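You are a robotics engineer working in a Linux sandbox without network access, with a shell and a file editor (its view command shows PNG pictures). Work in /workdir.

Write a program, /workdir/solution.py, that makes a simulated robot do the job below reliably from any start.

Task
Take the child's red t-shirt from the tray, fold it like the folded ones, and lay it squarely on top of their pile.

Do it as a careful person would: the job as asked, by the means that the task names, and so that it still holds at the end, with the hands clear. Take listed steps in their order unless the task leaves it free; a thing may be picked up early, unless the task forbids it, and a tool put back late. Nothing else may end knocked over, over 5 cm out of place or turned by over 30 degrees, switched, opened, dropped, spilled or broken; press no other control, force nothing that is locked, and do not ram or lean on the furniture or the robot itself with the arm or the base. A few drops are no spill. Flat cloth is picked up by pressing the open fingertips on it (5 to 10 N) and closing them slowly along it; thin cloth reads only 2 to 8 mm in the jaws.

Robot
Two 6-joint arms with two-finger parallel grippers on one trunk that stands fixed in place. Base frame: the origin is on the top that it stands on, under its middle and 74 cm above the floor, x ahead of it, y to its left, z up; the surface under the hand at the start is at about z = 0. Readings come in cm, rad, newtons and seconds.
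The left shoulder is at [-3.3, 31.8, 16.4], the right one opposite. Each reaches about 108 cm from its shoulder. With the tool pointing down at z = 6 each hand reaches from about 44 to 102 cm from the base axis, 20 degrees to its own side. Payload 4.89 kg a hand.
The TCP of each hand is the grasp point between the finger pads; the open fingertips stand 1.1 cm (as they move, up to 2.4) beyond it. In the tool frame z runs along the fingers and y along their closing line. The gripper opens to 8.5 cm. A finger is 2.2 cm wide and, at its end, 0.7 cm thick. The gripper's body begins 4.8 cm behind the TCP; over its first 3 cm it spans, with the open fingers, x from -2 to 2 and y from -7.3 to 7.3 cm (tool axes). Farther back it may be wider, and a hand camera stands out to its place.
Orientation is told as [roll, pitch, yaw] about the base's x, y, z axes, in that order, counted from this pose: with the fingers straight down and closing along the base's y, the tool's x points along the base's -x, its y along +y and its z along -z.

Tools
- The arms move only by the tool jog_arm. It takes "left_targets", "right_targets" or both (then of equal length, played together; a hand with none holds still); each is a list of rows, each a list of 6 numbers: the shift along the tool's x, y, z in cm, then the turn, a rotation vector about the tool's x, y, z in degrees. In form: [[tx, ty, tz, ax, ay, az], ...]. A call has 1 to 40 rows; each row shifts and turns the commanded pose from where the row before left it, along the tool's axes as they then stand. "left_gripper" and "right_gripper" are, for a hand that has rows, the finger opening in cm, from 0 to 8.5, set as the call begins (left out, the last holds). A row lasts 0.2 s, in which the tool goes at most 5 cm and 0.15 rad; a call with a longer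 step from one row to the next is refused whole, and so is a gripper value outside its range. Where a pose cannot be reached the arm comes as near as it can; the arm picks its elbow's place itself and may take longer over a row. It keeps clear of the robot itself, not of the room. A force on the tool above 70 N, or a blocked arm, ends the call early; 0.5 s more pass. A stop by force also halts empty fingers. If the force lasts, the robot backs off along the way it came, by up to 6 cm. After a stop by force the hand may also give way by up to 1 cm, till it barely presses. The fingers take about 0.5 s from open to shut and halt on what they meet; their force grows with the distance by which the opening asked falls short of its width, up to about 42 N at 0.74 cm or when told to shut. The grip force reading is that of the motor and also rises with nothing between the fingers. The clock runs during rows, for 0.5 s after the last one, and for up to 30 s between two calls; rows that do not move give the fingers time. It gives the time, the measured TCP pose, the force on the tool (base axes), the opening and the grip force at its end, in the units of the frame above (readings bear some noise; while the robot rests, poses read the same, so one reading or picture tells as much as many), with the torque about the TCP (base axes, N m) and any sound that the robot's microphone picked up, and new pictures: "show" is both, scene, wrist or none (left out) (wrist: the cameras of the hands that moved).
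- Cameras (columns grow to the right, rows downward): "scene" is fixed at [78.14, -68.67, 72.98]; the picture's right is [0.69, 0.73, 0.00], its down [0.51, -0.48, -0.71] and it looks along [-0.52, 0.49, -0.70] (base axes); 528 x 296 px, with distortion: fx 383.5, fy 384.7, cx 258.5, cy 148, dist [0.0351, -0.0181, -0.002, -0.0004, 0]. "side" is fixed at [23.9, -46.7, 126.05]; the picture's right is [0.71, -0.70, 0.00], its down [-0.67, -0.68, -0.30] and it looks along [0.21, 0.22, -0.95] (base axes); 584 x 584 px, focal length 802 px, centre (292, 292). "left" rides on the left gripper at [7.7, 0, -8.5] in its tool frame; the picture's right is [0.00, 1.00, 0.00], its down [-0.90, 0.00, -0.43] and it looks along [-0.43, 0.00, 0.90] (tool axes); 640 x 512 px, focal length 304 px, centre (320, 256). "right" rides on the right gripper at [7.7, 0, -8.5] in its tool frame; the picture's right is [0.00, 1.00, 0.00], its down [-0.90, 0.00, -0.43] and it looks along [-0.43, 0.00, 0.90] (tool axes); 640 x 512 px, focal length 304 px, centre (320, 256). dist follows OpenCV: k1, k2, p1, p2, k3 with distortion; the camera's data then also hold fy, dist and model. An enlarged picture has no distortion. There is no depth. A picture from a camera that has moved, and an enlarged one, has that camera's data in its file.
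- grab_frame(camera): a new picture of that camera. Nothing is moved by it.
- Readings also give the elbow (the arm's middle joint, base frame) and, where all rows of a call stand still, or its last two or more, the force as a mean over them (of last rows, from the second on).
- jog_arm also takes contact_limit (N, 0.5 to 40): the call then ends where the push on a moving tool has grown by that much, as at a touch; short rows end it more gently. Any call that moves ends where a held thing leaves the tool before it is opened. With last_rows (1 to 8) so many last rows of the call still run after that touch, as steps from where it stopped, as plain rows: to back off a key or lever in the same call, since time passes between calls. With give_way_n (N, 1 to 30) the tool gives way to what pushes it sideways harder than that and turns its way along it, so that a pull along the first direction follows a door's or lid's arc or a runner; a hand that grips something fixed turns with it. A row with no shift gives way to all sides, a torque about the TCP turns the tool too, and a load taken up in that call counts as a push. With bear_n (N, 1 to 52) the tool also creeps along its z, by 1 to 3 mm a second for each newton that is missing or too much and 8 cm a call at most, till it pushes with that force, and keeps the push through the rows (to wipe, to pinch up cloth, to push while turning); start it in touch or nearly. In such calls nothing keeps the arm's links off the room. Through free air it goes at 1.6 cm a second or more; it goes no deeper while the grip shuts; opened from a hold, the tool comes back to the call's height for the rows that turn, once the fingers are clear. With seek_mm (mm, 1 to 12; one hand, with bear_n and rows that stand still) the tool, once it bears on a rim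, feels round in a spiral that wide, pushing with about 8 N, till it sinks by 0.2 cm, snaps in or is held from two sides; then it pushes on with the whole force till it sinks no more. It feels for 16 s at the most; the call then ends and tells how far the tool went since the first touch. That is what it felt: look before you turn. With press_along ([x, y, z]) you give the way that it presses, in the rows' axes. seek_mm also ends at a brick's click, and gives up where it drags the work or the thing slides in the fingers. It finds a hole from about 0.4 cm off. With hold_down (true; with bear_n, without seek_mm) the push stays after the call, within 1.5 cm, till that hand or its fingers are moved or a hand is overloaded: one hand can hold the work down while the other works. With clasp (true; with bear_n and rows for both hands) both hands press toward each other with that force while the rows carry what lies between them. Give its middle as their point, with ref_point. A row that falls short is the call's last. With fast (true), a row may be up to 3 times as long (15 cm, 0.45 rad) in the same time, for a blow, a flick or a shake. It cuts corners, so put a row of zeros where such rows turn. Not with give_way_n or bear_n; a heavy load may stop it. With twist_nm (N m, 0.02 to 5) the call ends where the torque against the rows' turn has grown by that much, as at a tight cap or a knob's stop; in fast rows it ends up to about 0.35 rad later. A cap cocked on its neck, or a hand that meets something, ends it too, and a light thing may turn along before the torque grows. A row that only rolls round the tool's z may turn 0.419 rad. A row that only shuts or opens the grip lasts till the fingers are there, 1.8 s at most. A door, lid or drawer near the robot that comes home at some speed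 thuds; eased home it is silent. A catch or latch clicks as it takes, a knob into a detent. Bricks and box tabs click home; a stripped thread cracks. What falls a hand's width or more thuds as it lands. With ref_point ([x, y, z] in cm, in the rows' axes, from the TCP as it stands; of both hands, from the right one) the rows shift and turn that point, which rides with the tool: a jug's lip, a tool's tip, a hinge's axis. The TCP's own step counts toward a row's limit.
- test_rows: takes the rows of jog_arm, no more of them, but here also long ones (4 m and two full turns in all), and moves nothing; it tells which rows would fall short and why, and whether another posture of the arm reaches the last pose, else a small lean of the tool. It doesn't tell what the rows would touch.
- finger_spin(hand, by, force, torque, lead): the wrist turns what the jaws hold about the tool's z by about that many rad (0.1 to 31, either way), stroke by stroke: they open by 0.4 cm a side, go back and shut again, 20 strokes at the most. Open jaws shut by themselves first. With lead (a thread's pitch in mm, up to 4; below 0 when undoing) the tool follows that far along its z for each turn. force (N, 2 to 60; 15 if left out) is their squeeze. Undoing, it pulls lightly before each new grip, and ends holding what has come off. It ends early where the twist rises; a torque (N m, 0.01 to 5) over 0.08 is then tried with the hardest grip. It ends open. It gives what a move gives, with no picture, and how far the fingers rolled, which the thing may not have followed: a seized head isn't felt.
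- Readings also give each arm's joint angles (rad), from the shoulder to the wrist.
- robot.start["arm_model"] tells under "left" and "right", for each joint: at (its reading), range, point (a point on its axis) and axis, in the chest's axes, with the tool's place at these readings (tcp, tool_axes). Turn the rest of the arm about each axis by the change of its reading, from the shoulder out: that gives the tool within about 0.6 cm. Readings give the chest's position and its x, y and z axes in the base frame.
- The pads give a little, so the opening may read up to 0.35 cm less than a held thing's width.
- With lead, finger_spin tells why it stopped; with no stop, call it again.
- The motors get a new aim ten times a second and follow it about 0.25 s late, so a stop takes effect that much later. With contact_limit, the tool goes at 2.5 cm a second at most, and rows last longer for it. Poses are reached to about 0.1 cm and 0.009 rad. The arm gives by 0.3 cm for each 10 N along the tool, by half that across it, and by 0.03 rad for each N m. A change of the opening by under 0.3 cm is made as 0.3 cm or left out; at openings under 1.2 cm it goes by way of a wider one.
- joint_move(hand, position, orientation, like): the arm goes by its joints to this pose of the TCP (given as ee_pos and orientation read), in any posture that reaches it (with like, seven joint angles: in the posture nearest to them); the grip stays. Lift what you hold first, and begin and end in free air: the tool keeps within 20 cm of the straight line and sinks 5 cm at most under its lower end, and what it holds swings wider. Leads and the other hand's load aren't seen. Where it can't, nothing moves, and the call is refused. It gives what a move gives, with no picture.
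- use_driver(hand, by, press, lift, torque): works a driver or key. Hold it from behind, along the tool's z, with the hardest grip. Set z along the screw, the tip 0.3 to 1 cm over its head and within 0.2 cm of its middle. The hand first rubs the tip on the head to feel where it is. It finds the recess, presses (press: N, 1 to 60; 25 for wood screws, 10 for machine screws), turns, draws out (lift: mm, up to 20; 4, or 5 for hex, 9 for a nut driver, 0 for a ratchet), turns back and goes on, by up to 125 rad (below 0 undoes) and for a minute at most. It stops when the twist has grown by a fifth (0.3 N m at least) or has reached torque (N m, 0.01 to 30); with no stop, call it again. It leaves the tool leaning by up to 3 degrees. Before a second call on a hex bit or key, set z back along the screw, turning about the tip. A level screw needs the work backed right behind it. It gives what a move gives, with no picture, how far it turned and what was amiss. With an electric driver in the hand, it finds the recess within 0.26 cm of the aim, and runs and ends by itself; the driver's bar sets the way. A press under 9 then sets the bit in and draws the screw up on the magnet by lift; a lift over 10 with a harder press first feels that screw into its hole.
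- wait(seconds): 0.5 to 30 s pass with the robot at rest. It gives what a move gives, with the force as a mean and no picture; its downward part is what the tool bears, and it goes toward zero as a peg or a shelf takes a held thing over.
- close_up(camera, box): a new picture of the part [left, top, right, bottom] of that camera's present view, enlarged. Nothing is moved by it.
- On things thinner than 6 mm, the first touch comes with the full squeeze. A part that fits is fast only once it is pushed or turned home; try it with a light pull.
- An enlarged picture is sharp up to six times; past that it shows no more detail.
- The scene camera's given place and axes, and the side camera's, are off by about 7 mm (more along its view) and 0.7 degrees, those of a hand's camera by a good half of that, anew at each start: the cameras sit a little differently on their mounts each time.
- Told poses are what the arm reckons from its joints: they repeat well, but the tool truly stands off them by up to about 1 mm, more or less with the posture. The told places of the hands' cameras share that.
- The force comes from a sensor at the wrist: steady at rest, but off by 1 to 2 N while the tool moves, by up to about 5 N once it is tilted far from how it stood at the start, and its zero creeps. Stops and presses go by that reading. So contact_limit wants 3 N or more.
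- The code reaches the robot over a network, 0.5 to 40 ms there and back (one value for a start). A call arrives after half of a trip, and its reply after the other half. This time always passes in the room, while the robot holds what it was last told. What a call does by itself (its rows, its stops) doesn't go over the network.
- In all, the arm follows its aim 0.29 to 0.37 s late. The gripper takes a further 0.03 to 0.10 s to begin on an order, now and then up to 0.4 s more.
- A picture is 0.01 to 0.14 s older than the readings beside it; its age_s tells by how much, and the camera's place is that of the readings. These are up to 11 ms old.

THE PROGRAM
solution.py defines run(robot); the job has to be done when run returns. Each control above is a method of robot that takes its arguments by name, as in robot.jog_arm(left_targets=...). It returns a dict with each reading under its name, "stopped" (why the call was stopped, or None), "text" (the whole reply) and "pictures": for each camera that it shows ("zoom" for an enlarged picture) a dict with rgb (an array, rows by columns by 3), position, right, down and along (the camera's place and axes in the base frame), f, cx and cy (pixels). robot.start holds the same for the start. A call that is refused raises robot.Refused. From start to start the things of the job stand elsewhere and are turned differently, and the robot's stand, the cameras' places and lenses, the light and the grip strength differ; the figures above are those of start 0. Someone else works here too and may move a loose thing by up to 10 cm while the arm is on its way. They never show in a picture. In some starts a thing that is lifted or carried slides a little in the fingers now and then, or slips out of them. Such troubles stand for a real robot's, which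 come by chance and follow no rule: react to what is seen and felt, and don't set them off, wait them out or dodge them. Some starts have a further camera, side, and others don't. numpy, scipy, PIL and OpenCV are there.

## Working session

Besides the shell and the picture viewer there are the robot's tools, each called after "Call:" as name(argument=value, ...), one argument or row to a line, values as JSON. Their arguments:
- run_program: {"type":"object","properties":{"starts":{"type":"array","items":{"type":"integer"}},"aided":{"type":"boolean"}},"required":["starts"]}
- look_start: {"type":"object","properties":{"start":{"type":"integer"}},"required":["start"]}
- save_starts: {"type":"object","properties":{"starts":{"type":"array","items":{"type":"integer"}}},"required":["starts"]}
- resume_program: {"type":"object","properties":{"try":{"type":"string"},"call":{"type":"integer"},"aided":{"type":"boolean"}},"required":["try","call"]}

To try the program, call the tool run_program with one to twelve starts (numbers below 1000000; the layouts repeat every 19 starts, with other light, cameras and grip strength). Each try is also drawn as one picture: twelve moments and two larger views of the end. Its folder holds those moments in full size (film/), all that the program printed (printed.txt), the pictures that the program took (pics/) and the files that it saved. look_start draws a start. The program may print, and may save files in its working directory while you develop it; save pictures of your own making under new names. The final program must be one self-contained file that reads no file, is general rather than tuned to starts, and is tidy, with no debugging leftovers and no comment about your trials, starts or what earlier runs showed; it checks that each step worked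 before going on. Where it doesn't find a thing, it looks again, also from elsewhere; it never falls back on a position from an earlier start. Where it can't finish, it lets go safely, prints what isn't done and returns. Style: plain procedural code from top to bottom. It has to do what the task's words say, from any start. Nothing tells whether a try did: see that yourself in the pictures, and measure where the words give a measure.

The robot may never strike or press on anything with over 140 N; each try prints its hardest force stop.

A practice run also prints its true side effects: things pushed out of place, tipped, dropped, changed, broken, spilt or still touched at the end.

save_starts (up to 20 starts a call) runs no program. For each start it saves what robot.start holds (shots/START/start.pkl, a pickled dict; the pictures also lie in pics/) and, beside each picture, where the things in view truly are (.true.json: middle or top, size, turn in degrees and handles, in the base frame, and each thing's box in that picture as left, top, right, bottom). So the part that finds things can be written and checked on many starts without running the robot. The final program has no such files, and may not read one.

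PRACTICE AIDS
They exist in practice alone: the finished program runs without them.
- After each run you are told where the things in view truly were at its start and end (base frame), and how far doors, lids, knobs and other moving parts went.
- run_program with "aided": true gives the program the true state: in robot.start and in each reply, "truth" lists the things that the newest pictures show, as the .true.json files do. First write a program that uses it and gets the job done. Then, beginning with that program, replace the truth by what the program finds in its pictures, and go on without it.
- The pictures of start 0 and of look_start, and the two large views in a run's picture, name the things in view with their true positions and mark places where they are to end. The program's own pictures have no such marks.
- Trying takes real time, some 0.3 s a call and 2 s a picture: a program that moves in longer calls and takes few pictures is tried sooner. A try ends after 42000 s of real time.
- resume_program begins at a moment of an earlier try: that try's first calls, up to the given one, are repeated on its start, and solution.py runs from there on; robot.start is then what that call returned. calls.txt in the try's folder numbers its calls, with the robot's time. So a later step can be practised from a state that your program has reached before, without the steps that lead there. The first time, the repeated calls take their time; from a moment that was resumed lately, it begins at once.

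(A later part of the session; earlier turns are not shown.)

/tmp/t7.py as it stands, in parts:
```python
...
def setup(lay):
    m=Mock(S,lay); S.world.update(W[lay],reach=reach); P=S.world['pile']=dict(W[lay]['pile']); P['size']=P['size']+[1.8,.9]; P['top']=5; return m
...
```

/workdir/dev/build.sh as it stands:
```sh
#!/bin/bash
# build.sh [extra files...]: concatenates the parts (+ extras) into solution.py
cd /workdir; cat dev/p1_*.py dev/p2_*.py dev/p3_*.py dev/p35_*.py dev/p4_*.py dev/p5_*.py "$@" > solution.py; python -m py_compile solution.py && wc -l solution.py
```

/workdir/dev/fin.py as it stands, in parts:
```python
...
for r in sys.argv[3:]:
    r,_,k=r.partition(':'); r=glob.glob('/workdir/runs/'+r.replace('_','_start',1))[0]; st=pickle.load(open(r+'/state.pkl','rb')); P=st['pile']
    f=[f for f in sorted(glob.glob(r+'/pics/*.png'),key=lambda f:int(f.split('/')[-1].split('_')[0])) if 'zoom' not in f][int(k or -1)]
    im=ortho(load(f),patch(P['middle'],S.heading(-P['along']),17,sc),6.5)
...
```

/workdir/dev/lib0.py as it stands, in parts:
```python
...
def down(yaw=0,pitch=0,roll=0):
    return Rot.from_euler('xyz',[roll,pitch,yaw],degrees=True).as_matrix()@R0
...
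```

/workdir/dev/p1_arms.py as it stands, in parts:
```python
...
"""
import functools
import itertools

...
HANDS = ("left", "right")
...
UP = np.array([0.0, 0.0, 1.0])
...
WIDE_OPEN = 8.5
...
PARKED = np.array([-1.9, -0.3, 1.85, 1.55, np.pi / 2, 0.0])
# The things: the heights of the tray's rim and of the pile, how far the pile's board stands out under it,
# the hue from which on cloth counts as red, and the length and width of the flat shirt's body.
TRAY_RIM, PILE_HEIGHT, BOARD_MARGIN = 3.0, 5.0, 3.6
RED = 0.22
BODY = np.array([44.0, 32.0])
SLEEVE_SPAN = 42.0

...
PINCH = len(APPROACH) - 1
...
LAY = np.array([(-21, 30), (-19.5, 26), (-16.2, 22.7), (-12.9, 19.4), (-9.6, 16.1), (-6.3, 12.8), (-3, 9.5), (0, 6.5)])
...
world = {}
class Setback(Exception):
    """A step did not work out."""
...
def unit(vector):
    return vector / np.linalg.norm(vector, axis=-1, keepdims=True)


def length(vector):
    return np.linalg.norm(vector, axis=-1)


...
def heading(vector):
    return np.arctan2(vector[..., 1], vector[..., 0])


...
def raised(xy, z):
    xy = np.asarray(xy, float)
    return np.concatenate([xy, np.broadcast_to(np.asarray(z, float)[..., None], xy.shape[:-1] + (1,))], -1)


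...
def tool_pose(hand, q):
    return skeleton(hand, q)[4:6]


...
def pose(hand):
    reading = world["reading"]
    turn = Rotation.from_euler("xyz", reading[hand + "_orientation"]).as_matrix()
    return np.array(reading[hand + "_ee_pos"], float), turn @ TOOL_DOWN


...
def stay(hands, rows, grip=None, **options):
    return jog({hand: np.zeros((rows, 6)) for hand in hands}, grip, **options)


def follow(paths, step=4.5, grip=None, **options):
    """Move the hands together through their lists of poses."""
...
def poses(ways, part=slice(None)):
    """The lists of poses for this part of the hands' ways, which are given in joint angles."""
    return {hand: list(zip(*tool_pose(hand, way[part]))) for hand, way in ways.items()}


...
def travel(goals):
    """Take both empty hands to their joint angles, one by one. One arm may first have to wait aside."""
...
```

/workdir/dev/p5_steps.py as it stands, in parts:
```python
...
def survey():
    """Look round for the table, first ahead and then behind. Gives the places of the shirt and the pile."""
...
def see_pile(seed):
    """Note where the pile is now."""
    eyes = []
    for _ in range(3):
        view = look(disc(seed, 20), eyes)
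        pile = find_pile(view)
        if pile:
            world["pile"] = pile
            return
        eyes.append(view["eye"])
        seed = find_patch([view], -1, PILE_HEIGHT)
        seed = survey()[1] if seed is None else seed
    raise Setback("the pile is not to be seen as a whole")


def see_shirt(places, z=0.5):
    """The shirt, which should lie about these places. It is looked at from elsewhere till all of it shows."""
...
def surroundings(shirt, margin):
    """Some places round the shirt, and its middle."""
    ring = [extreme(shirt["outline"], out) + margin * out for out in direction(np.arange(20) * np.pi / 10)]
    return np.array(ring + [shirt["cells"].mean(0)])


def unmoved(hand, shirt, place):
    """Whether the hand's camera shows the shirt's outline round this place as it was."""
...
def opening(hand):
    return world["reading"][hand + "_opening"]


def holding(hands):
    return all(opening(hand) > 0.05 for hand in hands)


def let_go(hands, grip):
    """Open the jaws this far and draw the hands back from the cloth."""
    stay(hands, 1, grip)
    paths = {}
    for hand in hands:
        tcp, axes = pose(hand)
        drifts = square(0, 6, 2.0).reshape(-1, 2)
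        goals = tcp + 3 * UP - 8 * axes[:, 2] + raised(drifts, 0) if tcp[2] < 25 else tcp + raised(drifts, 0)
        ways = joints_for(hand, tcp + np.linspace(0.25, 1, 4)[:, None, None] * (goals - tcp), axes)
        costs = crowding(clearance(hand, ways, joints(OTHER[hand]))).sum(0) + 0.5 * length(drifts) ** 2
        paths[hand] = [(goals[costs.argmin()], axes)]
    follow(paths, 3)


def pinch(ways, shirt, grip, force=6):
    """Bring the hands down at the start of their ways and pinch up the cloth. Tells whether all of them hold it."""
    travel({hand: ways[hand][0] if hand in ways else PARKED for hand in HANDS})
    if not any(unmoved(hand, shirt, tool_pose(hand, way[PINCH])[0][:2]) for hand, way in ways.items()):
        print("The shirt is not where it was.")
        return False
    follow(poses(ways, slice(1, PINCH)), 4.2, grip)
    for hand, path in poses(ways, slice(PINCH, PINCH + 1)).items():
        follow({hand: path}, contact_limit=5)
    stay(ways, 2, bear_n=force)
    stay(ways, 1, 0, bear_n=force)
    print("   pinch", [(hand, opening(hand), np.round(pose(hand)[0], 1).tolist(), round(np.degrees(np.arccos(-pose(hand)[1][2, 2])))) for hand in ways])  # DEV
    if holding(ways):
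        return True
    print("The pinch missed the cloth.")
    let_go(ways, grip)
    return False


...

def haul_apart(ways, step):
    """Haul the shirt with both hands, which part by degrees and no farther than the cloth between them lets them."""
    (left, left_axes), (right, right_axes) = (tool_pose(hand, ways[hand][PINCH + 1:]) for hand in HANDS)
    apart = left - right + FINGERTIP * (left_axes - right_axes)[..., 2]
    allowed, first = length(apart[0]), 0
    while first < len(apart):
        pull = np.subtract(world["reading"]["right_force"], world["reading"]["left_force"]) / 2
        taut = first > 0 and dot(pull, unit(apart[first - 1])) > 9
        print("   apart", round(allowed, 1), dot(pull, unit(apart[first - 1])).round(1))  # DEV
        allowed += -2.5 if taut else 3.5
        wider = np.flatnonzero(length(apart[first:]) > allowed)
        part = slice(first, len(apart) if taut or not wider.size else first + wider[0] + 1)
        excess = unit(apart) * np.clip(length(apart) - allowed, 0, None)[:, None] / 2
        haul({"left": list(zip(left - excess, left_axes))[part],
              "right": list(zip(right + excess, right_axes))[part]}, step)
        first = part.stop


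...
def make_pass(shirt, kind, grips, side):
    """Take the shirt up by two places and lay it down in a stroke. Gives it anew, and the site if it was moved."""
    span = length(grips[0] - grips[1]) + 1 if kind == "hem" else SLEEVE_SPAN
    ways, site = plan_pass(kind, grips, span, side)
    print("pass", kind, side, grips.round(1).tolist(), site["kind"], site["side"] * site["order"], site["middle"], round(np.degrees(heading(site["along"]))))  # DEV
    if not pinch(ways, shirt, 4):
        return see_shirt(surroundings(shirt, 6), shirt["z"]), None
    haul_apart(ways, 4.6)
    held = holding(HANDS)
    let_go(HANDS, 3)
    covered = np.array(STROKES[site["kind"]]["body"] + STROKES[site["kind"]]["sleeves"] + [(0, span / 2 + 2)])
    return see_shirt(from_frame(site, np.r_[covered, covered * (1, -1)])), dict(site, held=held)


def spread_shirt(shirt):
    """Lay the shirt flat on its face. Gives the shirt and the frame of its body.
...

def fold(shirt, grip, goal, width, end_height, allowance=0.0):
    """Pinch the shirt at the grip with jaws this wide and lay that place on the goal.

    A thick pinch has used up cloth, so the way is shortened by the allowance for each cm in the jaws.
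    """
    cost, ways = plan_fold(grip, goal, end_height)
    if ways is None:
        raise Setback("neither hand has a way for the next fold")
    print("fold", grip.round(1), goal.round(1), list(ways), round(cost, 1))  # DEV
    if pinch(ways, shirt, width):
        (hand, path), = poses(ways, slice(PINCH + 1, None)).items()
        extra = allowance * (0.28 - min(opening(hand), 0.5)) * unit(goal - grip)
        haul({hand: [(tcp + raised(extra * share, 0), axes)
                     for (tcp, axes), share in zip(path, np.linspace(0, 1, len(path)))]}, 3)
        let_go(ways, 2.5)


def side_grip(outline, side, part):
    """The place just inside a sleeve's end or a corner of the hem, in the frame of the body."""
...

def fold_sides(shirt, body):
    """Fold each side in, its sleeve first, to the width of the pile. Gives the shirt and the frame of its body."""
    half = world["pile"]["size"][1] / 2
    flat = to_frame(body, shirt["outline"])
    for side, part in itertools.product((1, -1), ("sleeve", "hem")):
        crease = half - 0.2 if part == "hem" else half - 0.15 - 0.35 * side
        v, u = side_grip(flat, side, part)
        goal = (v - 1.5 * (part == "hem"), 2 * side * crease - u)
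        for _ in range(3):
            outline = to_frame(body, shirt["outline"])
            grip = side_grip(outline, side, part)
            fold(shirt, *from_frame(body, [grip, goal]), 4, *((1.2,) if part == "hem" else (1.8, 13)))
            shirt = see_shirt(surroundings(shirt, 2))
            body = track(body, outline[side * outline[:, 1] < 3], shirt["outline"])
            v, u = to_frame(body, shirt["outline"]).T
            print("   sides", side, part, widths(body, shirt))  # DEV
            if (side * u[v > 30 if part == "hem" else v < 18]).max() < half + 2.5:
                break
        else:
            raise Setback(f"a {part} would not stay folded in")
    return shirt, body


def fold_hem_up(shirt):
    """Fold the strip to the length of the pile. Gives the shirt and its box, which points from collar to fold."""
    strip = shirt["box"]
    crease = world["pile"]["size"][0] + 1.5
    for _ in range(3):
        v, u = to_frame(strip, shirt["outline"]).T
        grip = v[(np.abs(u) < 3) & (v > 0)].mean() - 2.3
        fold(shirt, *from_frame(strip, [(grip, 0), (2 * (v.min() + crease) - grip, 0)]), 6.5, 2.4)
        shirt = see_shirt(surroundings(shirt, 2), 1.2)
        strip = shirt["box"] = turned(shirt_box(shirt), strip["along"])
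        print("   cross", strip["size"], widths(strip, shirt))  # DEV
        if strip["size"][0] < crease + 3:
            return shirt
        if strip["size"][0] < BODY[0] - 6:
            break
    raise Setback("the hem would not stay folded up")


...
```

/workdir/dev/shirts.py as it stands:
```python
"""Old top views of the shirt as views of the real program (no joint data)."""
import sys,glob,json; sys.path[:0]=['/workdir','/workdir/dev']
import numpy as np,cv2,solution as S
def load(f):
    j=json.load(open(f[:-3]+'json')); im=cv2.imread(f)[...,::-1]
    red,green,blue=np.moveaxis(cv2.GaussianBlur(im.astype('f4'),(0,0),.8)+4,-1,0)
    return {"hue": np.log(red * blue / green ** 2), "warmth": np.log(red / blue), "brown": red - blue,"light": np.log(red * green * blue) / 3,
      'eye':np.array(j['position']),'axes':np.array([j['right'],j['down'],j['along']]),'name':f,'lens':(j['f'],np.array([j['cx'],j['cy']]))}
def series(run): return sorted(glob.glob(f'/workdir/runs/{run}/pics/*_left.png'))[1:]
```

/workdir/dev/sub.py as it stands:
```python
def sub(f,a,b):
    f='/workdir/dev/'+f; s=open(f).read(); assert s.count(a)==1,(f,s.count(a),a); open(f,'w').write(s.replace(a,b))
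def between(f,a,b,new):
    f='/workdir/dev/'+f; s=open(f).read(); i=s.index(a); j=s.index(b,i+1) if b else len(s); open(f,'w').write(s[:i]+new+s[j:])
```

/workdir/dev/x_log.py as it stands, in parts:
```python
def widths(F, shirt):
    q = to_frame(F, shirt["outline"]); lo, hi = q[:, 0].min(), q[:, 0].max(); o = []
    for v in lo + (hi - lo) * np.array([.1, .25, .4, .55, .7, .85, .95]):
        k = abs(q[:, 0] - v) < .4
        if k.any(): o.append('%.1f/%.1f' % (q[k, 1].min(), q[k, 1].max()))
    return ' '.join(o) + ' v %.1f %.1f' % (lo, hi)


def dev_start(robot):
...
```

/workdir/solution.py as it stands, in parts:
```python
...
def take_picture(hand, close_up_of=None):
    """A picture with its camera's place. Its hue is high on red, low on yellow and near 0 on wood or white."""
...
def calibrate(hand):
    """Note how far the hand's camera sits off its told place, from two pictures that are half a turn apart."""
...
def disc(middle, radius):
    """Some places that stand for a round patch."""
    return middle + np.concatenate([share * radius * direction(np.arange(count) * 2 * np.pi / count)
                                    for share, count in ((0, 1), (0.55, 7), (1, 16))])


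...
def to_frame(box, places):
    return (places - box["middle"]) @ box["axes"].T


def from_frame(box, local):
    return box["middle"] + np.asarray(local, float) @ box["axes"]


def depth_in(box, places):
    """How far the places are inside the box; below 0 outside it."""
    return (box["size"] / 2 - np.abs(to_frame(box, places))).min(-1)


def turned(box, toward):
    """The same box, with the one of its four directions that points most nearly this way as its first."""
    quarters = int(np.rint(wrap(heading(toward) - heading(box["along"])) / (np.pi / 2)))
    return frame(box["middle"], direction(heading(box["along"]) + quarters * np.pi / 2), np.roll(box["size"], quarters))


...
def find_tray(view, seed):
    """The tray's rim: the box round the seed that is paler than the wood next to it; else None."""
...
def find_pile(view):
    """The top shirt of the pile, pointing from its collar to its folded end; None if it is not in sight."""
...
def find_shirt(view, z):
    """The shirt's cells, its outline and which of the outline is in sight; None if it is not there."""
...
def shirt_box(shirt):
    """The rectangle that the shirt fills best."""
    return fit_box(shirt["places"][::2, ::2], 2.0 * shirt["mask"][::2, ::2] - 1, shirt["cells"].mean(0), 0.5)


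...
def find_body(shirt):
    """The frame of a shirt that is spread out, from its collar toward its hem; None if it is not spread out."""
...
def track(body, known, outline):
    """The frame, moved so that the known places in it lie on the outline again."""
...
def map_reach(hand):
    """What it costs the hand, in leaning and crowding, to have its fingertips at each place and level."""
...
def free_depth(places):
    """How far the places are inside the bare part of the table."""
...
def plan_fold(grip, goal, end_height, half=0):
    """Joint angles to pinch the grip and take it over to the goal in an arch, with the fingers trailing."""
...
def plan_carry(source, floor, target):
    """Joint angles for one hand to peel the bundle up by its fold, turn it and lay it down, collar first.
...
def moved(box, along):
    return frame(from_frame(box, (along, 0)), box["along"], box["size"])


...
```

```bash
cd /workdir/dev; cat > /tmp/e1.py <<'EOF'
from sub import *
f='p5_steps.py'
sub(f,'''        pile = find_pile(view)
        if pile:
''','''        pile = find_pile(view)
        print("   pile", pile and (pile["middle"].round(1), pile["size"], round(np.degrees(heading(pile["along"])), 1)))  # DEV
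        if pile and np.abs(pile["size"] - FOLDED).max() < 2:
''')
sub('p1_arms.py','''# the hue from which on cloth counts as red, and the length and width of the flat shirt's body.''','''# the hue from which on cloth counts as red, and about how long and wide a shirt is, flat and folded.''')
sub('p1_arms.py','''BODY = np.array([44.0, 32.0])
''','''BODY, FOLDED = np.array([44.0, 32.0]), np.array([23.0, 18.5])
''')
between(f,'def pinch(','def haul_apart','''def clear_grip(grip, inward):
    """The grip, moved inward on the cloth till the fingers keep off the tray's rim, the board and the table's edge."""
    places = grip + np.arange(0, 5.1, 0.5)[:, None] * unit(inward)
    room = np.maximum(free_depth(places), depth_in(world["tray"], places) - 1 if world["tray"] else -np.inf)
    return places[np.minimum(room, 3).argmax()]


def pinch(ways, shirt, grip):
    """Bring the hands down at the start of their ways and pinch up the cloth. Tells whether all of them hold it."""
    travel({hand: ways[hand][0] if hand in ways else PARKED for hand in HANDS})
    if not any(unmoved(hand, shirt, tool_pose(hand, way[PINCH])[0][:2]) for hand, way in ways.items()):
        print("The shirt is not where it was.")
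        return False
    follow(poses(ways, slice(1, PINCH)), 4.2, grip)
    for hand, path in poses(ways, slice(PINCH, PINCH + 1)).items():
        follow({hand: path}, contact_limit=5)
    stay(ways, 2, bear_n=6)
    stay(ways, 1, 0, bear_n=6)
    world["trail"] = {hand: [pose(hand)] for hand in ways}
    print("   pinch", [(hand, opening(hand), np.round(pose(hand)[0], 1).tolist(), round(np.degrees(np.arccos(-pose(hand)[1][2, 2])))) for hand in ways])  # DEV
    if holding(ways):
        return True
    print("The pinch missed the cloth.")
    let_go(ways, grip)
    return False


def haul(paths, step):
    """Move hands that hold cloth. If it leaves one of them, they go on, so that the rest of it is put down."""
    while any(paths.values()):
        try:
            follow(paths, step)
        except Setback:
            if "left the tool" not in (world["reading"]["stopped"] or ""):
                raise
            print("The cloth slipped from a hand.")
        finally:
            offsets = sum(length(np.array([tcp for tcp, _ in path]) - pose(hand)[0]) for hand, path in paths.items())
            done = offsets.argmin() + 1
            for hand, path in paths.items():
                world["trail"][hand] += path[:done]
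        paths = {hand: path[done:] for hand, path in paths.items()}


def put_back():
    """Take whatever the hands hold back the way that it came, and let go of it there."""
    if world["trail"]:
        with contextlib.suppress(Setback, world["robot"].Refused):
            follow({hand: [(tcp + UP, axes) for tcp, axes in path[::-1]] for hand, path in world["trail"].items()}, 3)
    with contextlib.suppress(Setback, world["robot"].Refused):
        let_go(HANDS, 4)


''')
sub('p1_arms.py','import functools\n','import contextlib\nimport functools\n')
sub(f,'''    stay(hands, 1, grip)
    paths = {}
''','''    stay(hands, 1, grip)
    world["trail"], paths = {}, {}
''')
sub(f,'''    span = length(grips[0] - grips[1]) + 1 if''','''    if world["tray"] is None or depth_in(world["tray"], shirt["cells"].mean(0)) < 5:
        grips = np.array([clear_grip(grip, shirt["cells"].mean(0) - grip) for grip in grips])
    span = length(grips[0] - grips[1]) + 1 if''')
between(f,'def fold_sides(',None,'''def fold_sides(shirt, body):
    """Fold each side in, its sleeve first, to the width of the pile. Gives the shirt and the frame of its body."""
    half = world["pile"]["size"][1] / 2
    flat = to_frame(body, shirt["outline"])
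    for side, part in itertools.product((1, -1), ("sleeve", "hem")):
        v, u = to_frame(body, shirt["outline"]).T
        near = v > 30 if part == "hem" else v < 18
        lack = np.clip(half - np.percentile(u[near & (u > half / 2)], 60), -2, 2) if side < 0 else 0
        crease = half + (0.2 if part == "hem" else 0.7) + lack / 2
        v, u = side_grip(flat, side, part)
        goal = from_frame(body, (v - 1.5 * (part == "hem"), 2 * side * crease - u))
        for _ in range(3):
            outline = to_frame(body, shirt["outline"])
            end = from_frame(body, side_grip(outline, side, part))
            grip = clear_grip(end, goal - end)
            fold(shirt, grip, goal + end - grip, *((1.2, 0) if part == "hem" else (1.8, 13)))
            shirt = see_shirt(surroundings(shirt, 2))
            local, body = to_frame(body, goal), track(body, outline[side * outline[:, 1] < 3], shirt["outline"])
            goal = from_frame(body, local)
            v, u = to_frame(body, shirt["outline"]).T
            print("   sides", side, part, round(crease, 1), widths(body, shirt))  # DEV
            if (side * u[v > 30 if part == "hem" else v < 18]).max() < half + 2.5:
                break
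        else:
            raise Setback(f"a {part} would not stay folded in")
    return shirt, body


def see_bundle(places, along, z):
    """The folded shirt about these places, with its box, which points about this way."""
    shirt = see_shirt(places, z)
    shirt["box"] = turned(shirt_box(shirt), along)
    print("   box", shirt["box"]["size"], widths(shirt["box"], shirt))  # DEV
    return shirt


def fold_collar_over(shirt):
    """Take both shoulders over to the hem. Gives the shirt; its box points from the collar to the fold."""
    for _ in range(3):
        strip = shirt["box"]
        v, u = to_frame(strip, shirt["outline"]).T
        top = u[v < v.min() + 5]
        middle, half = (top.min() + top.max()) / 2, np.ptp(top) / 2 - 1.5
        grip = max(v[np.abs(u - middle - side * half) < 0.6].min() for side in (1, -1)) + 1.2
        crease = v.min() + world["pile"]["size"][0] + 0.2
        cost, ways = plan_fold(*from_frame(strip, [(grip, middle), (2 * crease - grip, 0)]), 2.4, half)
        if ways is None:
            raise Setback("the hands have no way to fold the collar over")
        print("   collar", round(half, 1), round(cost, 1))  # DEV
        if pinch(ways, shirt, 4.5):
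            haul(poses(ways, slice(PINCH + 1, None)), 3)
            let_go(HANDS, 4)
            return see_bundle(surroundings(shirt, 2), -strip["along"], 1.2)
        shirt = see_bundle(surroundings(shirt, 6), strip["along"], 0.5)
    raise Setback("the shoulders could not be pinched")


CARRY = dict(width=8.3, inset=3.15, lead=5.2, release="forward")


def put_on_pile(shirt):
    """Take the bundle up by its fold and lay it on the pile."""
    for _ in range(3):
        see_pile(world["pile"]["middle"])
        pile, box = world["pile"], shirt["box"]
        size = np.ptp(to_frame(box, shirt["outline"])[:, 0])
        cost, ways = plan_carry(moved(box, box["size"][0] / 2 - CARRY["inset"]), 0, moved(pile, size / 2 - CARRY["lead"]))
        if ways is None:
            raise Setback("neither hand has a way to the pile")
        print("carry", list(ways), round(cost, 1), round(size, 1))  # DEV
        if pinch(ways, shirt, CARRY["width"]):
            hand, = ways
            haul(poses(ways, slice(PINCH + 1, 1 - len(LAY))), 2.5)
            take_picture(hand)  # DEV
            haul(poses(ways, slice(1 - len(LAY), None)), 2.5)
            tcp, axes = pose(hand)
            follow({hand: [(tcp + raised(3 * pile["along"], 0), axes)]}, 1.2, grip=CARRY["width"])
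            let_go(ways, WIDE_OPEN)
            return
        shirt = see_bundle(surroundings(shirt, 6), box["along"], 1.2)
    raise Setback("the bundle could not be pinched")


def do_job():
    red, yellow = survey()
    see_pile(yellow)
    shirt = see_shirt(disc(red, 20), 1.0)
    world["tray"] = find_tray(shirt["view"], shirt["cells"].mean(0))
    shirt, body = spread_shirt(shirt)
    shirt, body = fold_sides(shirt, body)
    shirt["box"] = turned(shirt_box(shirt), body["along"])
    shirt = fold_collar_over(shirt)
    put_on_pile(shirt)
    shirt = see_bundle(disc(world["pile"]["middle"], 20), world["pile"]["along"], PILE_HEIGHT + 1.2)
    print("   result", widths(world["pile"], shirt))  # DEV
    take_picture(shirt["hand"], raised(world["pile"]["middle"], 6))  # DEV


def run(robot):
    dev_start(robot)  # DEV
    world.update(robot=robot, reading=robot.start, reach={hand: map_reach(hand) for hand in HANDS},
                 offsets=dict.fromkeys(HANDS, np.zeros(3)), trail={})
    try:
        for hand in HANDS:
            calibrate(hand)
        do_job()
    except (Setback, robot.Refused) as setback:
        put_back()
        print(f"The shirt is not folded on the pile: {setback}.")
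''')
sub(f,'def fold(shirt, grip, goal, width, end_height, allowance=0.0):\n    """Pinch the shirt at the grip with jaws this wide and lay that place on the goal.','def fold(shirt, grip, goal, end_height, allowance):\n    """Pinch the shirt at the grip and lay that place on the goal.')
sub(f,'if pinch(ways, shirt, width):','if pinch(ways, shirt, 4):')
EOF
PYTHONPATH=. python /tmp/e1.py; cd ..; dev/build.sh dev/x_log.py; cat /tmp/a.txt | tail -3; python -m pyflakes solution.py 2>&1 | head
cat > /tmp/t11.py <<'EOF'
from t7 import *
from shirts import load
import traceback
r='/workdir/runs/019_start446'; st=pickle.load(open(r+'/state.pkl','rb'))
fs=[f for f in sorted(glob.glob(r+'/pics/*.png'),key=lambda f:int(f.split('/')[-1].split('_')[0])) if '/000_' not in f]
V={f.split('/')[-1][:3]:dict(load(f),**{k:mm[k] for k in('hand','q','other_q')}) for f,mm in zip(fs,st['views'])}
m=setup(9); S.world.update({k:st[k] for k in('table','tray','pile')},trail={}); m.close_up=lambda **k:None
seq=[S.find_shirt(V[k],.5) for k in('052','069','082','094','107','124','148')]
S.unmoved=lambda *a:True; S.take_picture=lambda *a:None; S.see_pile=lambda *a:None
it=iter(seq); S.see_shirt=lambda *a:dict(next(it))
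shirt=S.see_shirt(); body=S.find_body(shirt)
shirt,body=S.fold_sides(shirt,body); shirt["box"] = S.turned(S.shirt_box(shirt), body["along"])
shirt=S.fold_collar_over(shirt); S.put_on_pile(shirt); S.put_back(); print(m.worst)
EOF
cd /tmp; OMP_NUM_THREADS=1 python t11.py
```

```text
1338 solution.py
7 | relay -1 [-32.  14.] -100 | sleeves -1 [-54.  36.] 140 | hem 1 [-20.   4.] -40 |  1.1  1.1  8.3 15.8 31.   8.3; | 36
5 | sleeves 1 [ 50. -22.] -45 | hem -1 [  8. -14.] 155 | 10.   3.  30.7  1.1 22.1  0.1; | 42
8 | sleeves 1 [ 50. -20.] -45 | hem -1 [ 26. -24.] -135 |  1.1  1.1  1.1  1.1 23.   0. ; | 57
python3.13: No module named pyflakesTraceback (most recent call last):
  File "/tmp/t11.py", line 8, in <module>
    seq=[S.find_shirt(V[k],.5) for k in('052','069','082','094','107','124','148')]
                      ~^^^
KeyError: '148'
```

```bash
cd /tmp; sed -i "s/,'124','148')/,'124')/" t11.py; OMP_NUM_THREADS=1 python t11.py; tail -2 a.txt
```

```text
fold [ 39.8 -17.6] [42.2 -2.1] ['right'] 1.0
   pinch [('right', 0.3, [39.8, -17.6, 2.8], 0)]
   sides 1 sleeve 9.9 -15.0/7.1 -18.8/7.6 -16.8/7.9 -15.9/8.2 -15.9/9.8 -15.7/13.4 -15.5/12.7 v 0.1 43.3
fold [ 19.  -10.3] [18.  -2.6] ['right'] 1.2
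   pinch [('right', 0.3, [19.0, -10.3, 2.8], 0)]
   sides 1 hem 9.4 -15.2/7.1 -19.0/7.3 -16.3/7.9 -16.0/8.6 -15.7/8.6 -15.7/8.6 -15.5/8.9 v 0.1 43.7
fold [49.3 15.1] [48.7  2.6] ['right'] 1.0
5 | sleeves 1 [ 50. -22.] -45 | hem -1 [  8. -14.] 155 | 10.   3.  30.7  1.1 22.1  0.1; | 42
8 | sleeves 1 [ 50. -20.] -45 | hem -1 [ 26. -24.] -135 |  1.1  1.1  1.1  1.1 23.   0. ; | 57/workdir/solution.py:1076: RuntimeWarning: invalid value encountered in arccos
  print("   pinch", [(hand, opening(hand), np.round(pose(hand)[0], 1).tolist(), round(np.degrees(np.arccos(-pose(hand)[1][2, 2])))) for hand in ways])  # DEV
Traceback (most recent call last):
  File "/tmp/t11.py", line 12, in <module>
    shirt,body=S.fold_sides(shirt,body); shirt["box"] = S.turned(S.shirt_box(shirt), body["along"])
               ~~~~~~~~~~~~^^^^^^^^^^^^
  File "/workdir/solution.py", line 1218, in fold_sides
    fold(shirt, grip, goal + end - grip, *((1.2, 0) if part == "hem" else (1.8, 13)))
    ~~~~^^^^^^^^^^^^^^^^^^^^^^^^^^^^^^^^^^^^^^^^^^^^^^^^^^^^^^^^^^^^^^^^^^^^^^^^^^^^^
  File "/workdir/solution.py", line 1184, in fold
    if pinch(ways, shirt, 4):
       ~~~~~^^^^^^^^^^^^^^^^
  File "/workdir/solution.py", line 1076, in pinch
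    print("   pinch", [(hand, opening(hand), np.round(pose(hand)[0], 1).tolist(), round(np.degrees(np.arccos(-pose(hand)[1][2, 2])))) for hand in ways])  # DEV
                                                                                  ~~~~~^^^^^^^^^^^^^^^^^^^^^^^^^^^^^^^^^^^^^^^^^^^^^
ValueError: cannot convert float NaN to integer
```

```bash
cd /workdir; sed -i 's/np.arccos(-pose(hand)\[1\]\[2, 2\])/np.arccos(min(1, -pose(hand)[1][2, 2]))/' dev/p5_steps.py; dev/build.sh dev/x_log.py; cd /tmp; OMP_NUM_THREADS=1 python t11.py | tail -12; tail -3 a.txt
```

```text
1338 solution.py
fold [49.3 15.1] [48.7  2.6] ['right'] 1.0
   pinch [('right', 0.3, [49.3, 15.1, 2.8], 0)]
   sides -1 sleeve 10.8 -8.9/7.0 -8.5/7.4 -8.4/7.7 -8.5/8.4 -12.2/8.7 -15.1/8.7 -10.6/8.8 v -0.5 43.4
fold [25.3 15.4] [21.2  7.7] ['right'] 1.2
   pinch [('right', 0.3, [25.3, 15.4, 2.8], 0)]
   sides -1 hem 9.7 -8.8/6.9 -8.5/7.4 -8.1/7.8 -8.2/8.6 -8.0/8.5 -7.8/8.6 -8.3/8.5 v -0.1 44.0
   collar 6.4 15.9
   pinch [('left', 0.3, [56.6, 5.5, 2.8], 0), ('right', 0.3, [55.2, -7.2, 2.8], 0)]
   box [23. 17.] -8.2/6.7 -8.3/7.2 -8.5/8.5 -8.5/8.5 -8.2/8.5 -8.2/8.8 -8.3/8.9 v -13.3 11.4
carry ['left'] 0.0 24.7
   pinch [('left', 0.3, [32.4, 1.1, 3.6], 0)]
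1.8272897069562233
7 | relay -1 [-32.  14.] -100 | sleeves -1 [-54.  36.] 140 | hem 1 [-20.   4.] -40 |  1.1  1.1  8.3 15.8 31.   8.3; | 36
5 | sleeves 1 [ 50. -22.] -45 | hem -1 [  8. -14.] 155 | 10.   3.  30.7  1.1 22.1  0.1; | 42
8 | sleeves 1 [ 50. -20.] -45 | hem -1 [ 26. -24.] -135 |  1.1  1.1  1.1  1.1 23.   0. ; | 57
```

Call:
run_program(
  starts=[503,497,505,499,502,508],
)

```text
start 503: the program ran to its end; ended at 301 s after 129 calls; force stops 0; side effects: none; picture: runs/021_start503/film.png
truly, at the start (base frame, cm): small red t-shirt middle [50.2, -37.6, 3.9], its own corners (two of the hem, then the upper outer ends) [[54.7, -36.5, 0.7], [50.5, -36.3, 0.5], [44.7, -31.0, 0.5], [53.4, -47.5, 0.5]], the middle of its top edge [45.0, -39.7, 1.1], 20% lying open; wash tray middle [49.9, -38.3, 1.6], turned 97.0 degrees
truly, at the end (base frame, cm): small red t-shirt middle [51.9, 35.2, 6.6], its own corners (two of the hem, then the upper outer ends) [[45.9, 32.2, 5.9], [46.2, 36.0, 6.0], [48.3, 37.3, 6.3], [52.2, 28.6, 5.8]], the middle of its top edge [40.7, 33.2, 5.1], 25% lying open; folded t-shirt middle [51.5, 35.0, 3.9], turned 93.0 degrees; folded t-shirt middle [51.4, 35.7, 1.8], turned 91.0 degrees; linen board middle [51.6, 35.5, 0.4], turned 92.0 degrees

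start 497: the program ran to its end; ended at 398 s after 151 calls; force stops 0; side effects: none; picture: runs/021_start497/film.png
truly, at the start (base frame, cm): small red t-shirt middle [40.3, -1.0, 3.9], its own corners (two of the hem, then the upper outer ends) [[43.7, 2.1, 0.7], [40.0, 0.3, 0.5], [32.3, 2.1, 0.5], [47.8, -8.2, 0.5]], the middle of its top edge [36.8, -5.3, 1.1], 21% lying open; wash tray middle [40.3, -1.8, 1.6], turned 126.0 degrees
truly, at the end (base frame, cm): small red t-shirt middle [-14.4, 49.6, 6.8], its own corners (two of the hem, then the upper outer ends) [[-16.7, 44.7, 5.8], [-18.1, 46.4, 6.0], [-19.9, 51.9, 7.3], [-10.8, 42.1, 5.5]], the middle of its top edge [-21.1, 42.2, 5.8], 24% lying open; folded t-shirt middle [-13.8, 50.5, 3.9], turned 144.0 degrees; folded t-shirt middle [-14.1, 50.6, 1.8], turned 141.0 degrees; linen board middle [-14.1, 50.9, 0.4], turned 143.0 degrees

start 505: the program ran to its end; ended at 430 s after 151 calls; force stops 0; side effects: none; picture: runs/021_start505/film.png
truly, at the start (base frame, cm): small red t-shirt middle [31.3, 0.3, 3.9], its own corners (two of the hem, then the upper outer ends) [[34.9, 3.3, 0.7], [31.1, 1.6, 0.5], [23.5, 3.9, 0.5], [38.5, -7.2, 0.5]], the middle of its top edge [27.6, -3.7, 1.1], 20% lying open; wash tray middle [31.3, -0.4, 1.6], turned 122.0 degrees
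truly, at the end (base frame, cm): small red t-shirt middle [-26.1, 47.7, 6.5], its own corners (two of the hem, then the upper outer ends) [[-29.9, 41.3, 5.1], [-31.6, 43.0, 4.5], [-36.3, 54.6, 3.3], [-24.4, 34.4, 0.1]], the middle of its top edge [-32.9, 43.9, 5.7], 26% lying open; folded t-shirt middle [-22.5, 50.6, 3.9], turned 120.0 degrees; folded t-shirt middle [-22.8, 51.5, 1.8], turned 117.0 degrees; linen board middle [-22.6, 51.1, 0.4], turned 118.0 degrees

start 499: the program ran to its end; ended at 338 s after 134 calls; force stops 0; side effects: none; picture: runs/021_start499/film.png
truly, at the start (base frame, cm): small red t-shirt middle [66.8, -28.7, 3.9], its own corners (two of the hem, then the upper outer ends) [[69.9, -25.3, 0.7], [66.4, -27.4, 0.5], [58.6, -26.2, 0.5], [74.9, -35.2, 0.5]], the middle of its top edge [63.7, -33.2, 1.1], 21% lying open; wash tray middle [66.9, -29.4, 1.6], turned 130.0 degrees
truly, at the end (base frame, cm): small red t-shirt middle [20.4, 15.7, 7.0], its own corners (two of the hem, then the upper outer ends) [[18.3, 9.3, 5.6], [16.9, 12.4, 5.9], [15.9, 13.5, 7.4], [23.9, 14.3, 5.9]], the middle of its top edge [17.3, 5.6, 5.1], 24% lying open; folded t-shirt middle [21.0, 15.4, 3.9], turned 155.0 degrees; folded t-shirt middle [20.4, 15.7, 1.8], turned 153.0 degrees; linen board middle [20.6, 15.7, 0.4], turned 154.0 degrees

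start 502: the program ran to its end; ended at 320 s after 128 calls; force stops 0; side effects: none; picture: runs/021_start502/film.png
truly, at the start (base frame, cm): small red t-shirt middle [68.3, -27.9, 3.9], its own corners (two of the hem, then the upper outer ends) [[71.6, -24.6, 0.7], [67.9, -26.6, 0.5], [60.2, -24.9, 0.5], [76.1, -34.8, 0.5]], the middle of its top edge [64.9, -32.2, 1.1], 20% lying open; wash tray middle [68.4, -28.6, 1.6], turned 127.0 degrees
truly, at the end (base frame, cm): small red t-shirt middle [17.8, 14.2, 7.0], its own corners (two of the hem, then the upper outer ends) [[16.8, 6.6, 5.6], [14.9, 11.0, 6.1], [13.3, 13.3, 8.0], [22.3, 12.9, 5.4]], the middle of its top edge [13.6, 4.6, 5.1], 24% lying open; folded t-shirt middle [17.8, 15.1, 3.9], turned 157.0 degrees; folded t-shirt middle [17.1, 15.5, 1.8], turned 155.0 degrees; linen board middle [17.4, 15.5, 0.4], turned 156.0 degrees

start 508: the program ran to its end; ended at 416 s after 149 calls; force stops 0; side effects: none; picture: runs/021_start508/film.png
truly, at the start (base frame, cm): small red t-shirt middle [28.4, 0.5, 3.9], its own corners (two of the hem, then the upper outer ends) [[30.2, 4.7, 0.7], [27.6, 1.5, 0.5], [19.8, 0.1, 0.5], [38.2, -2.9, 0.5]], the middle of its top edge [27.0, -4.9, 1.1], 21% lying open
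truly, at the end (base frame, cm): small red t-shirt middle [-21.2, 48.1, 6.8], its own corners (two of the hem, then the upper outer ends) [[-24.5, 44.4, 5.8], [-27.7, 46.6, 5.5], [-30.4, 46.2, 5.1], [-16.1, 41.9, 5.1]], the middle of its top edge [-26.6, 38.9, 4.1], 24% lying open; folded t-shirt middle [-20.2, 49.0, 3.9], turned 149.0 degrees; folded t-shirt middle [-20.5, 49.0, 1.8], turned 146.0 degrees; linen board middle [-20.5, 49.4, 0.4], turned 148.0 degrees
```

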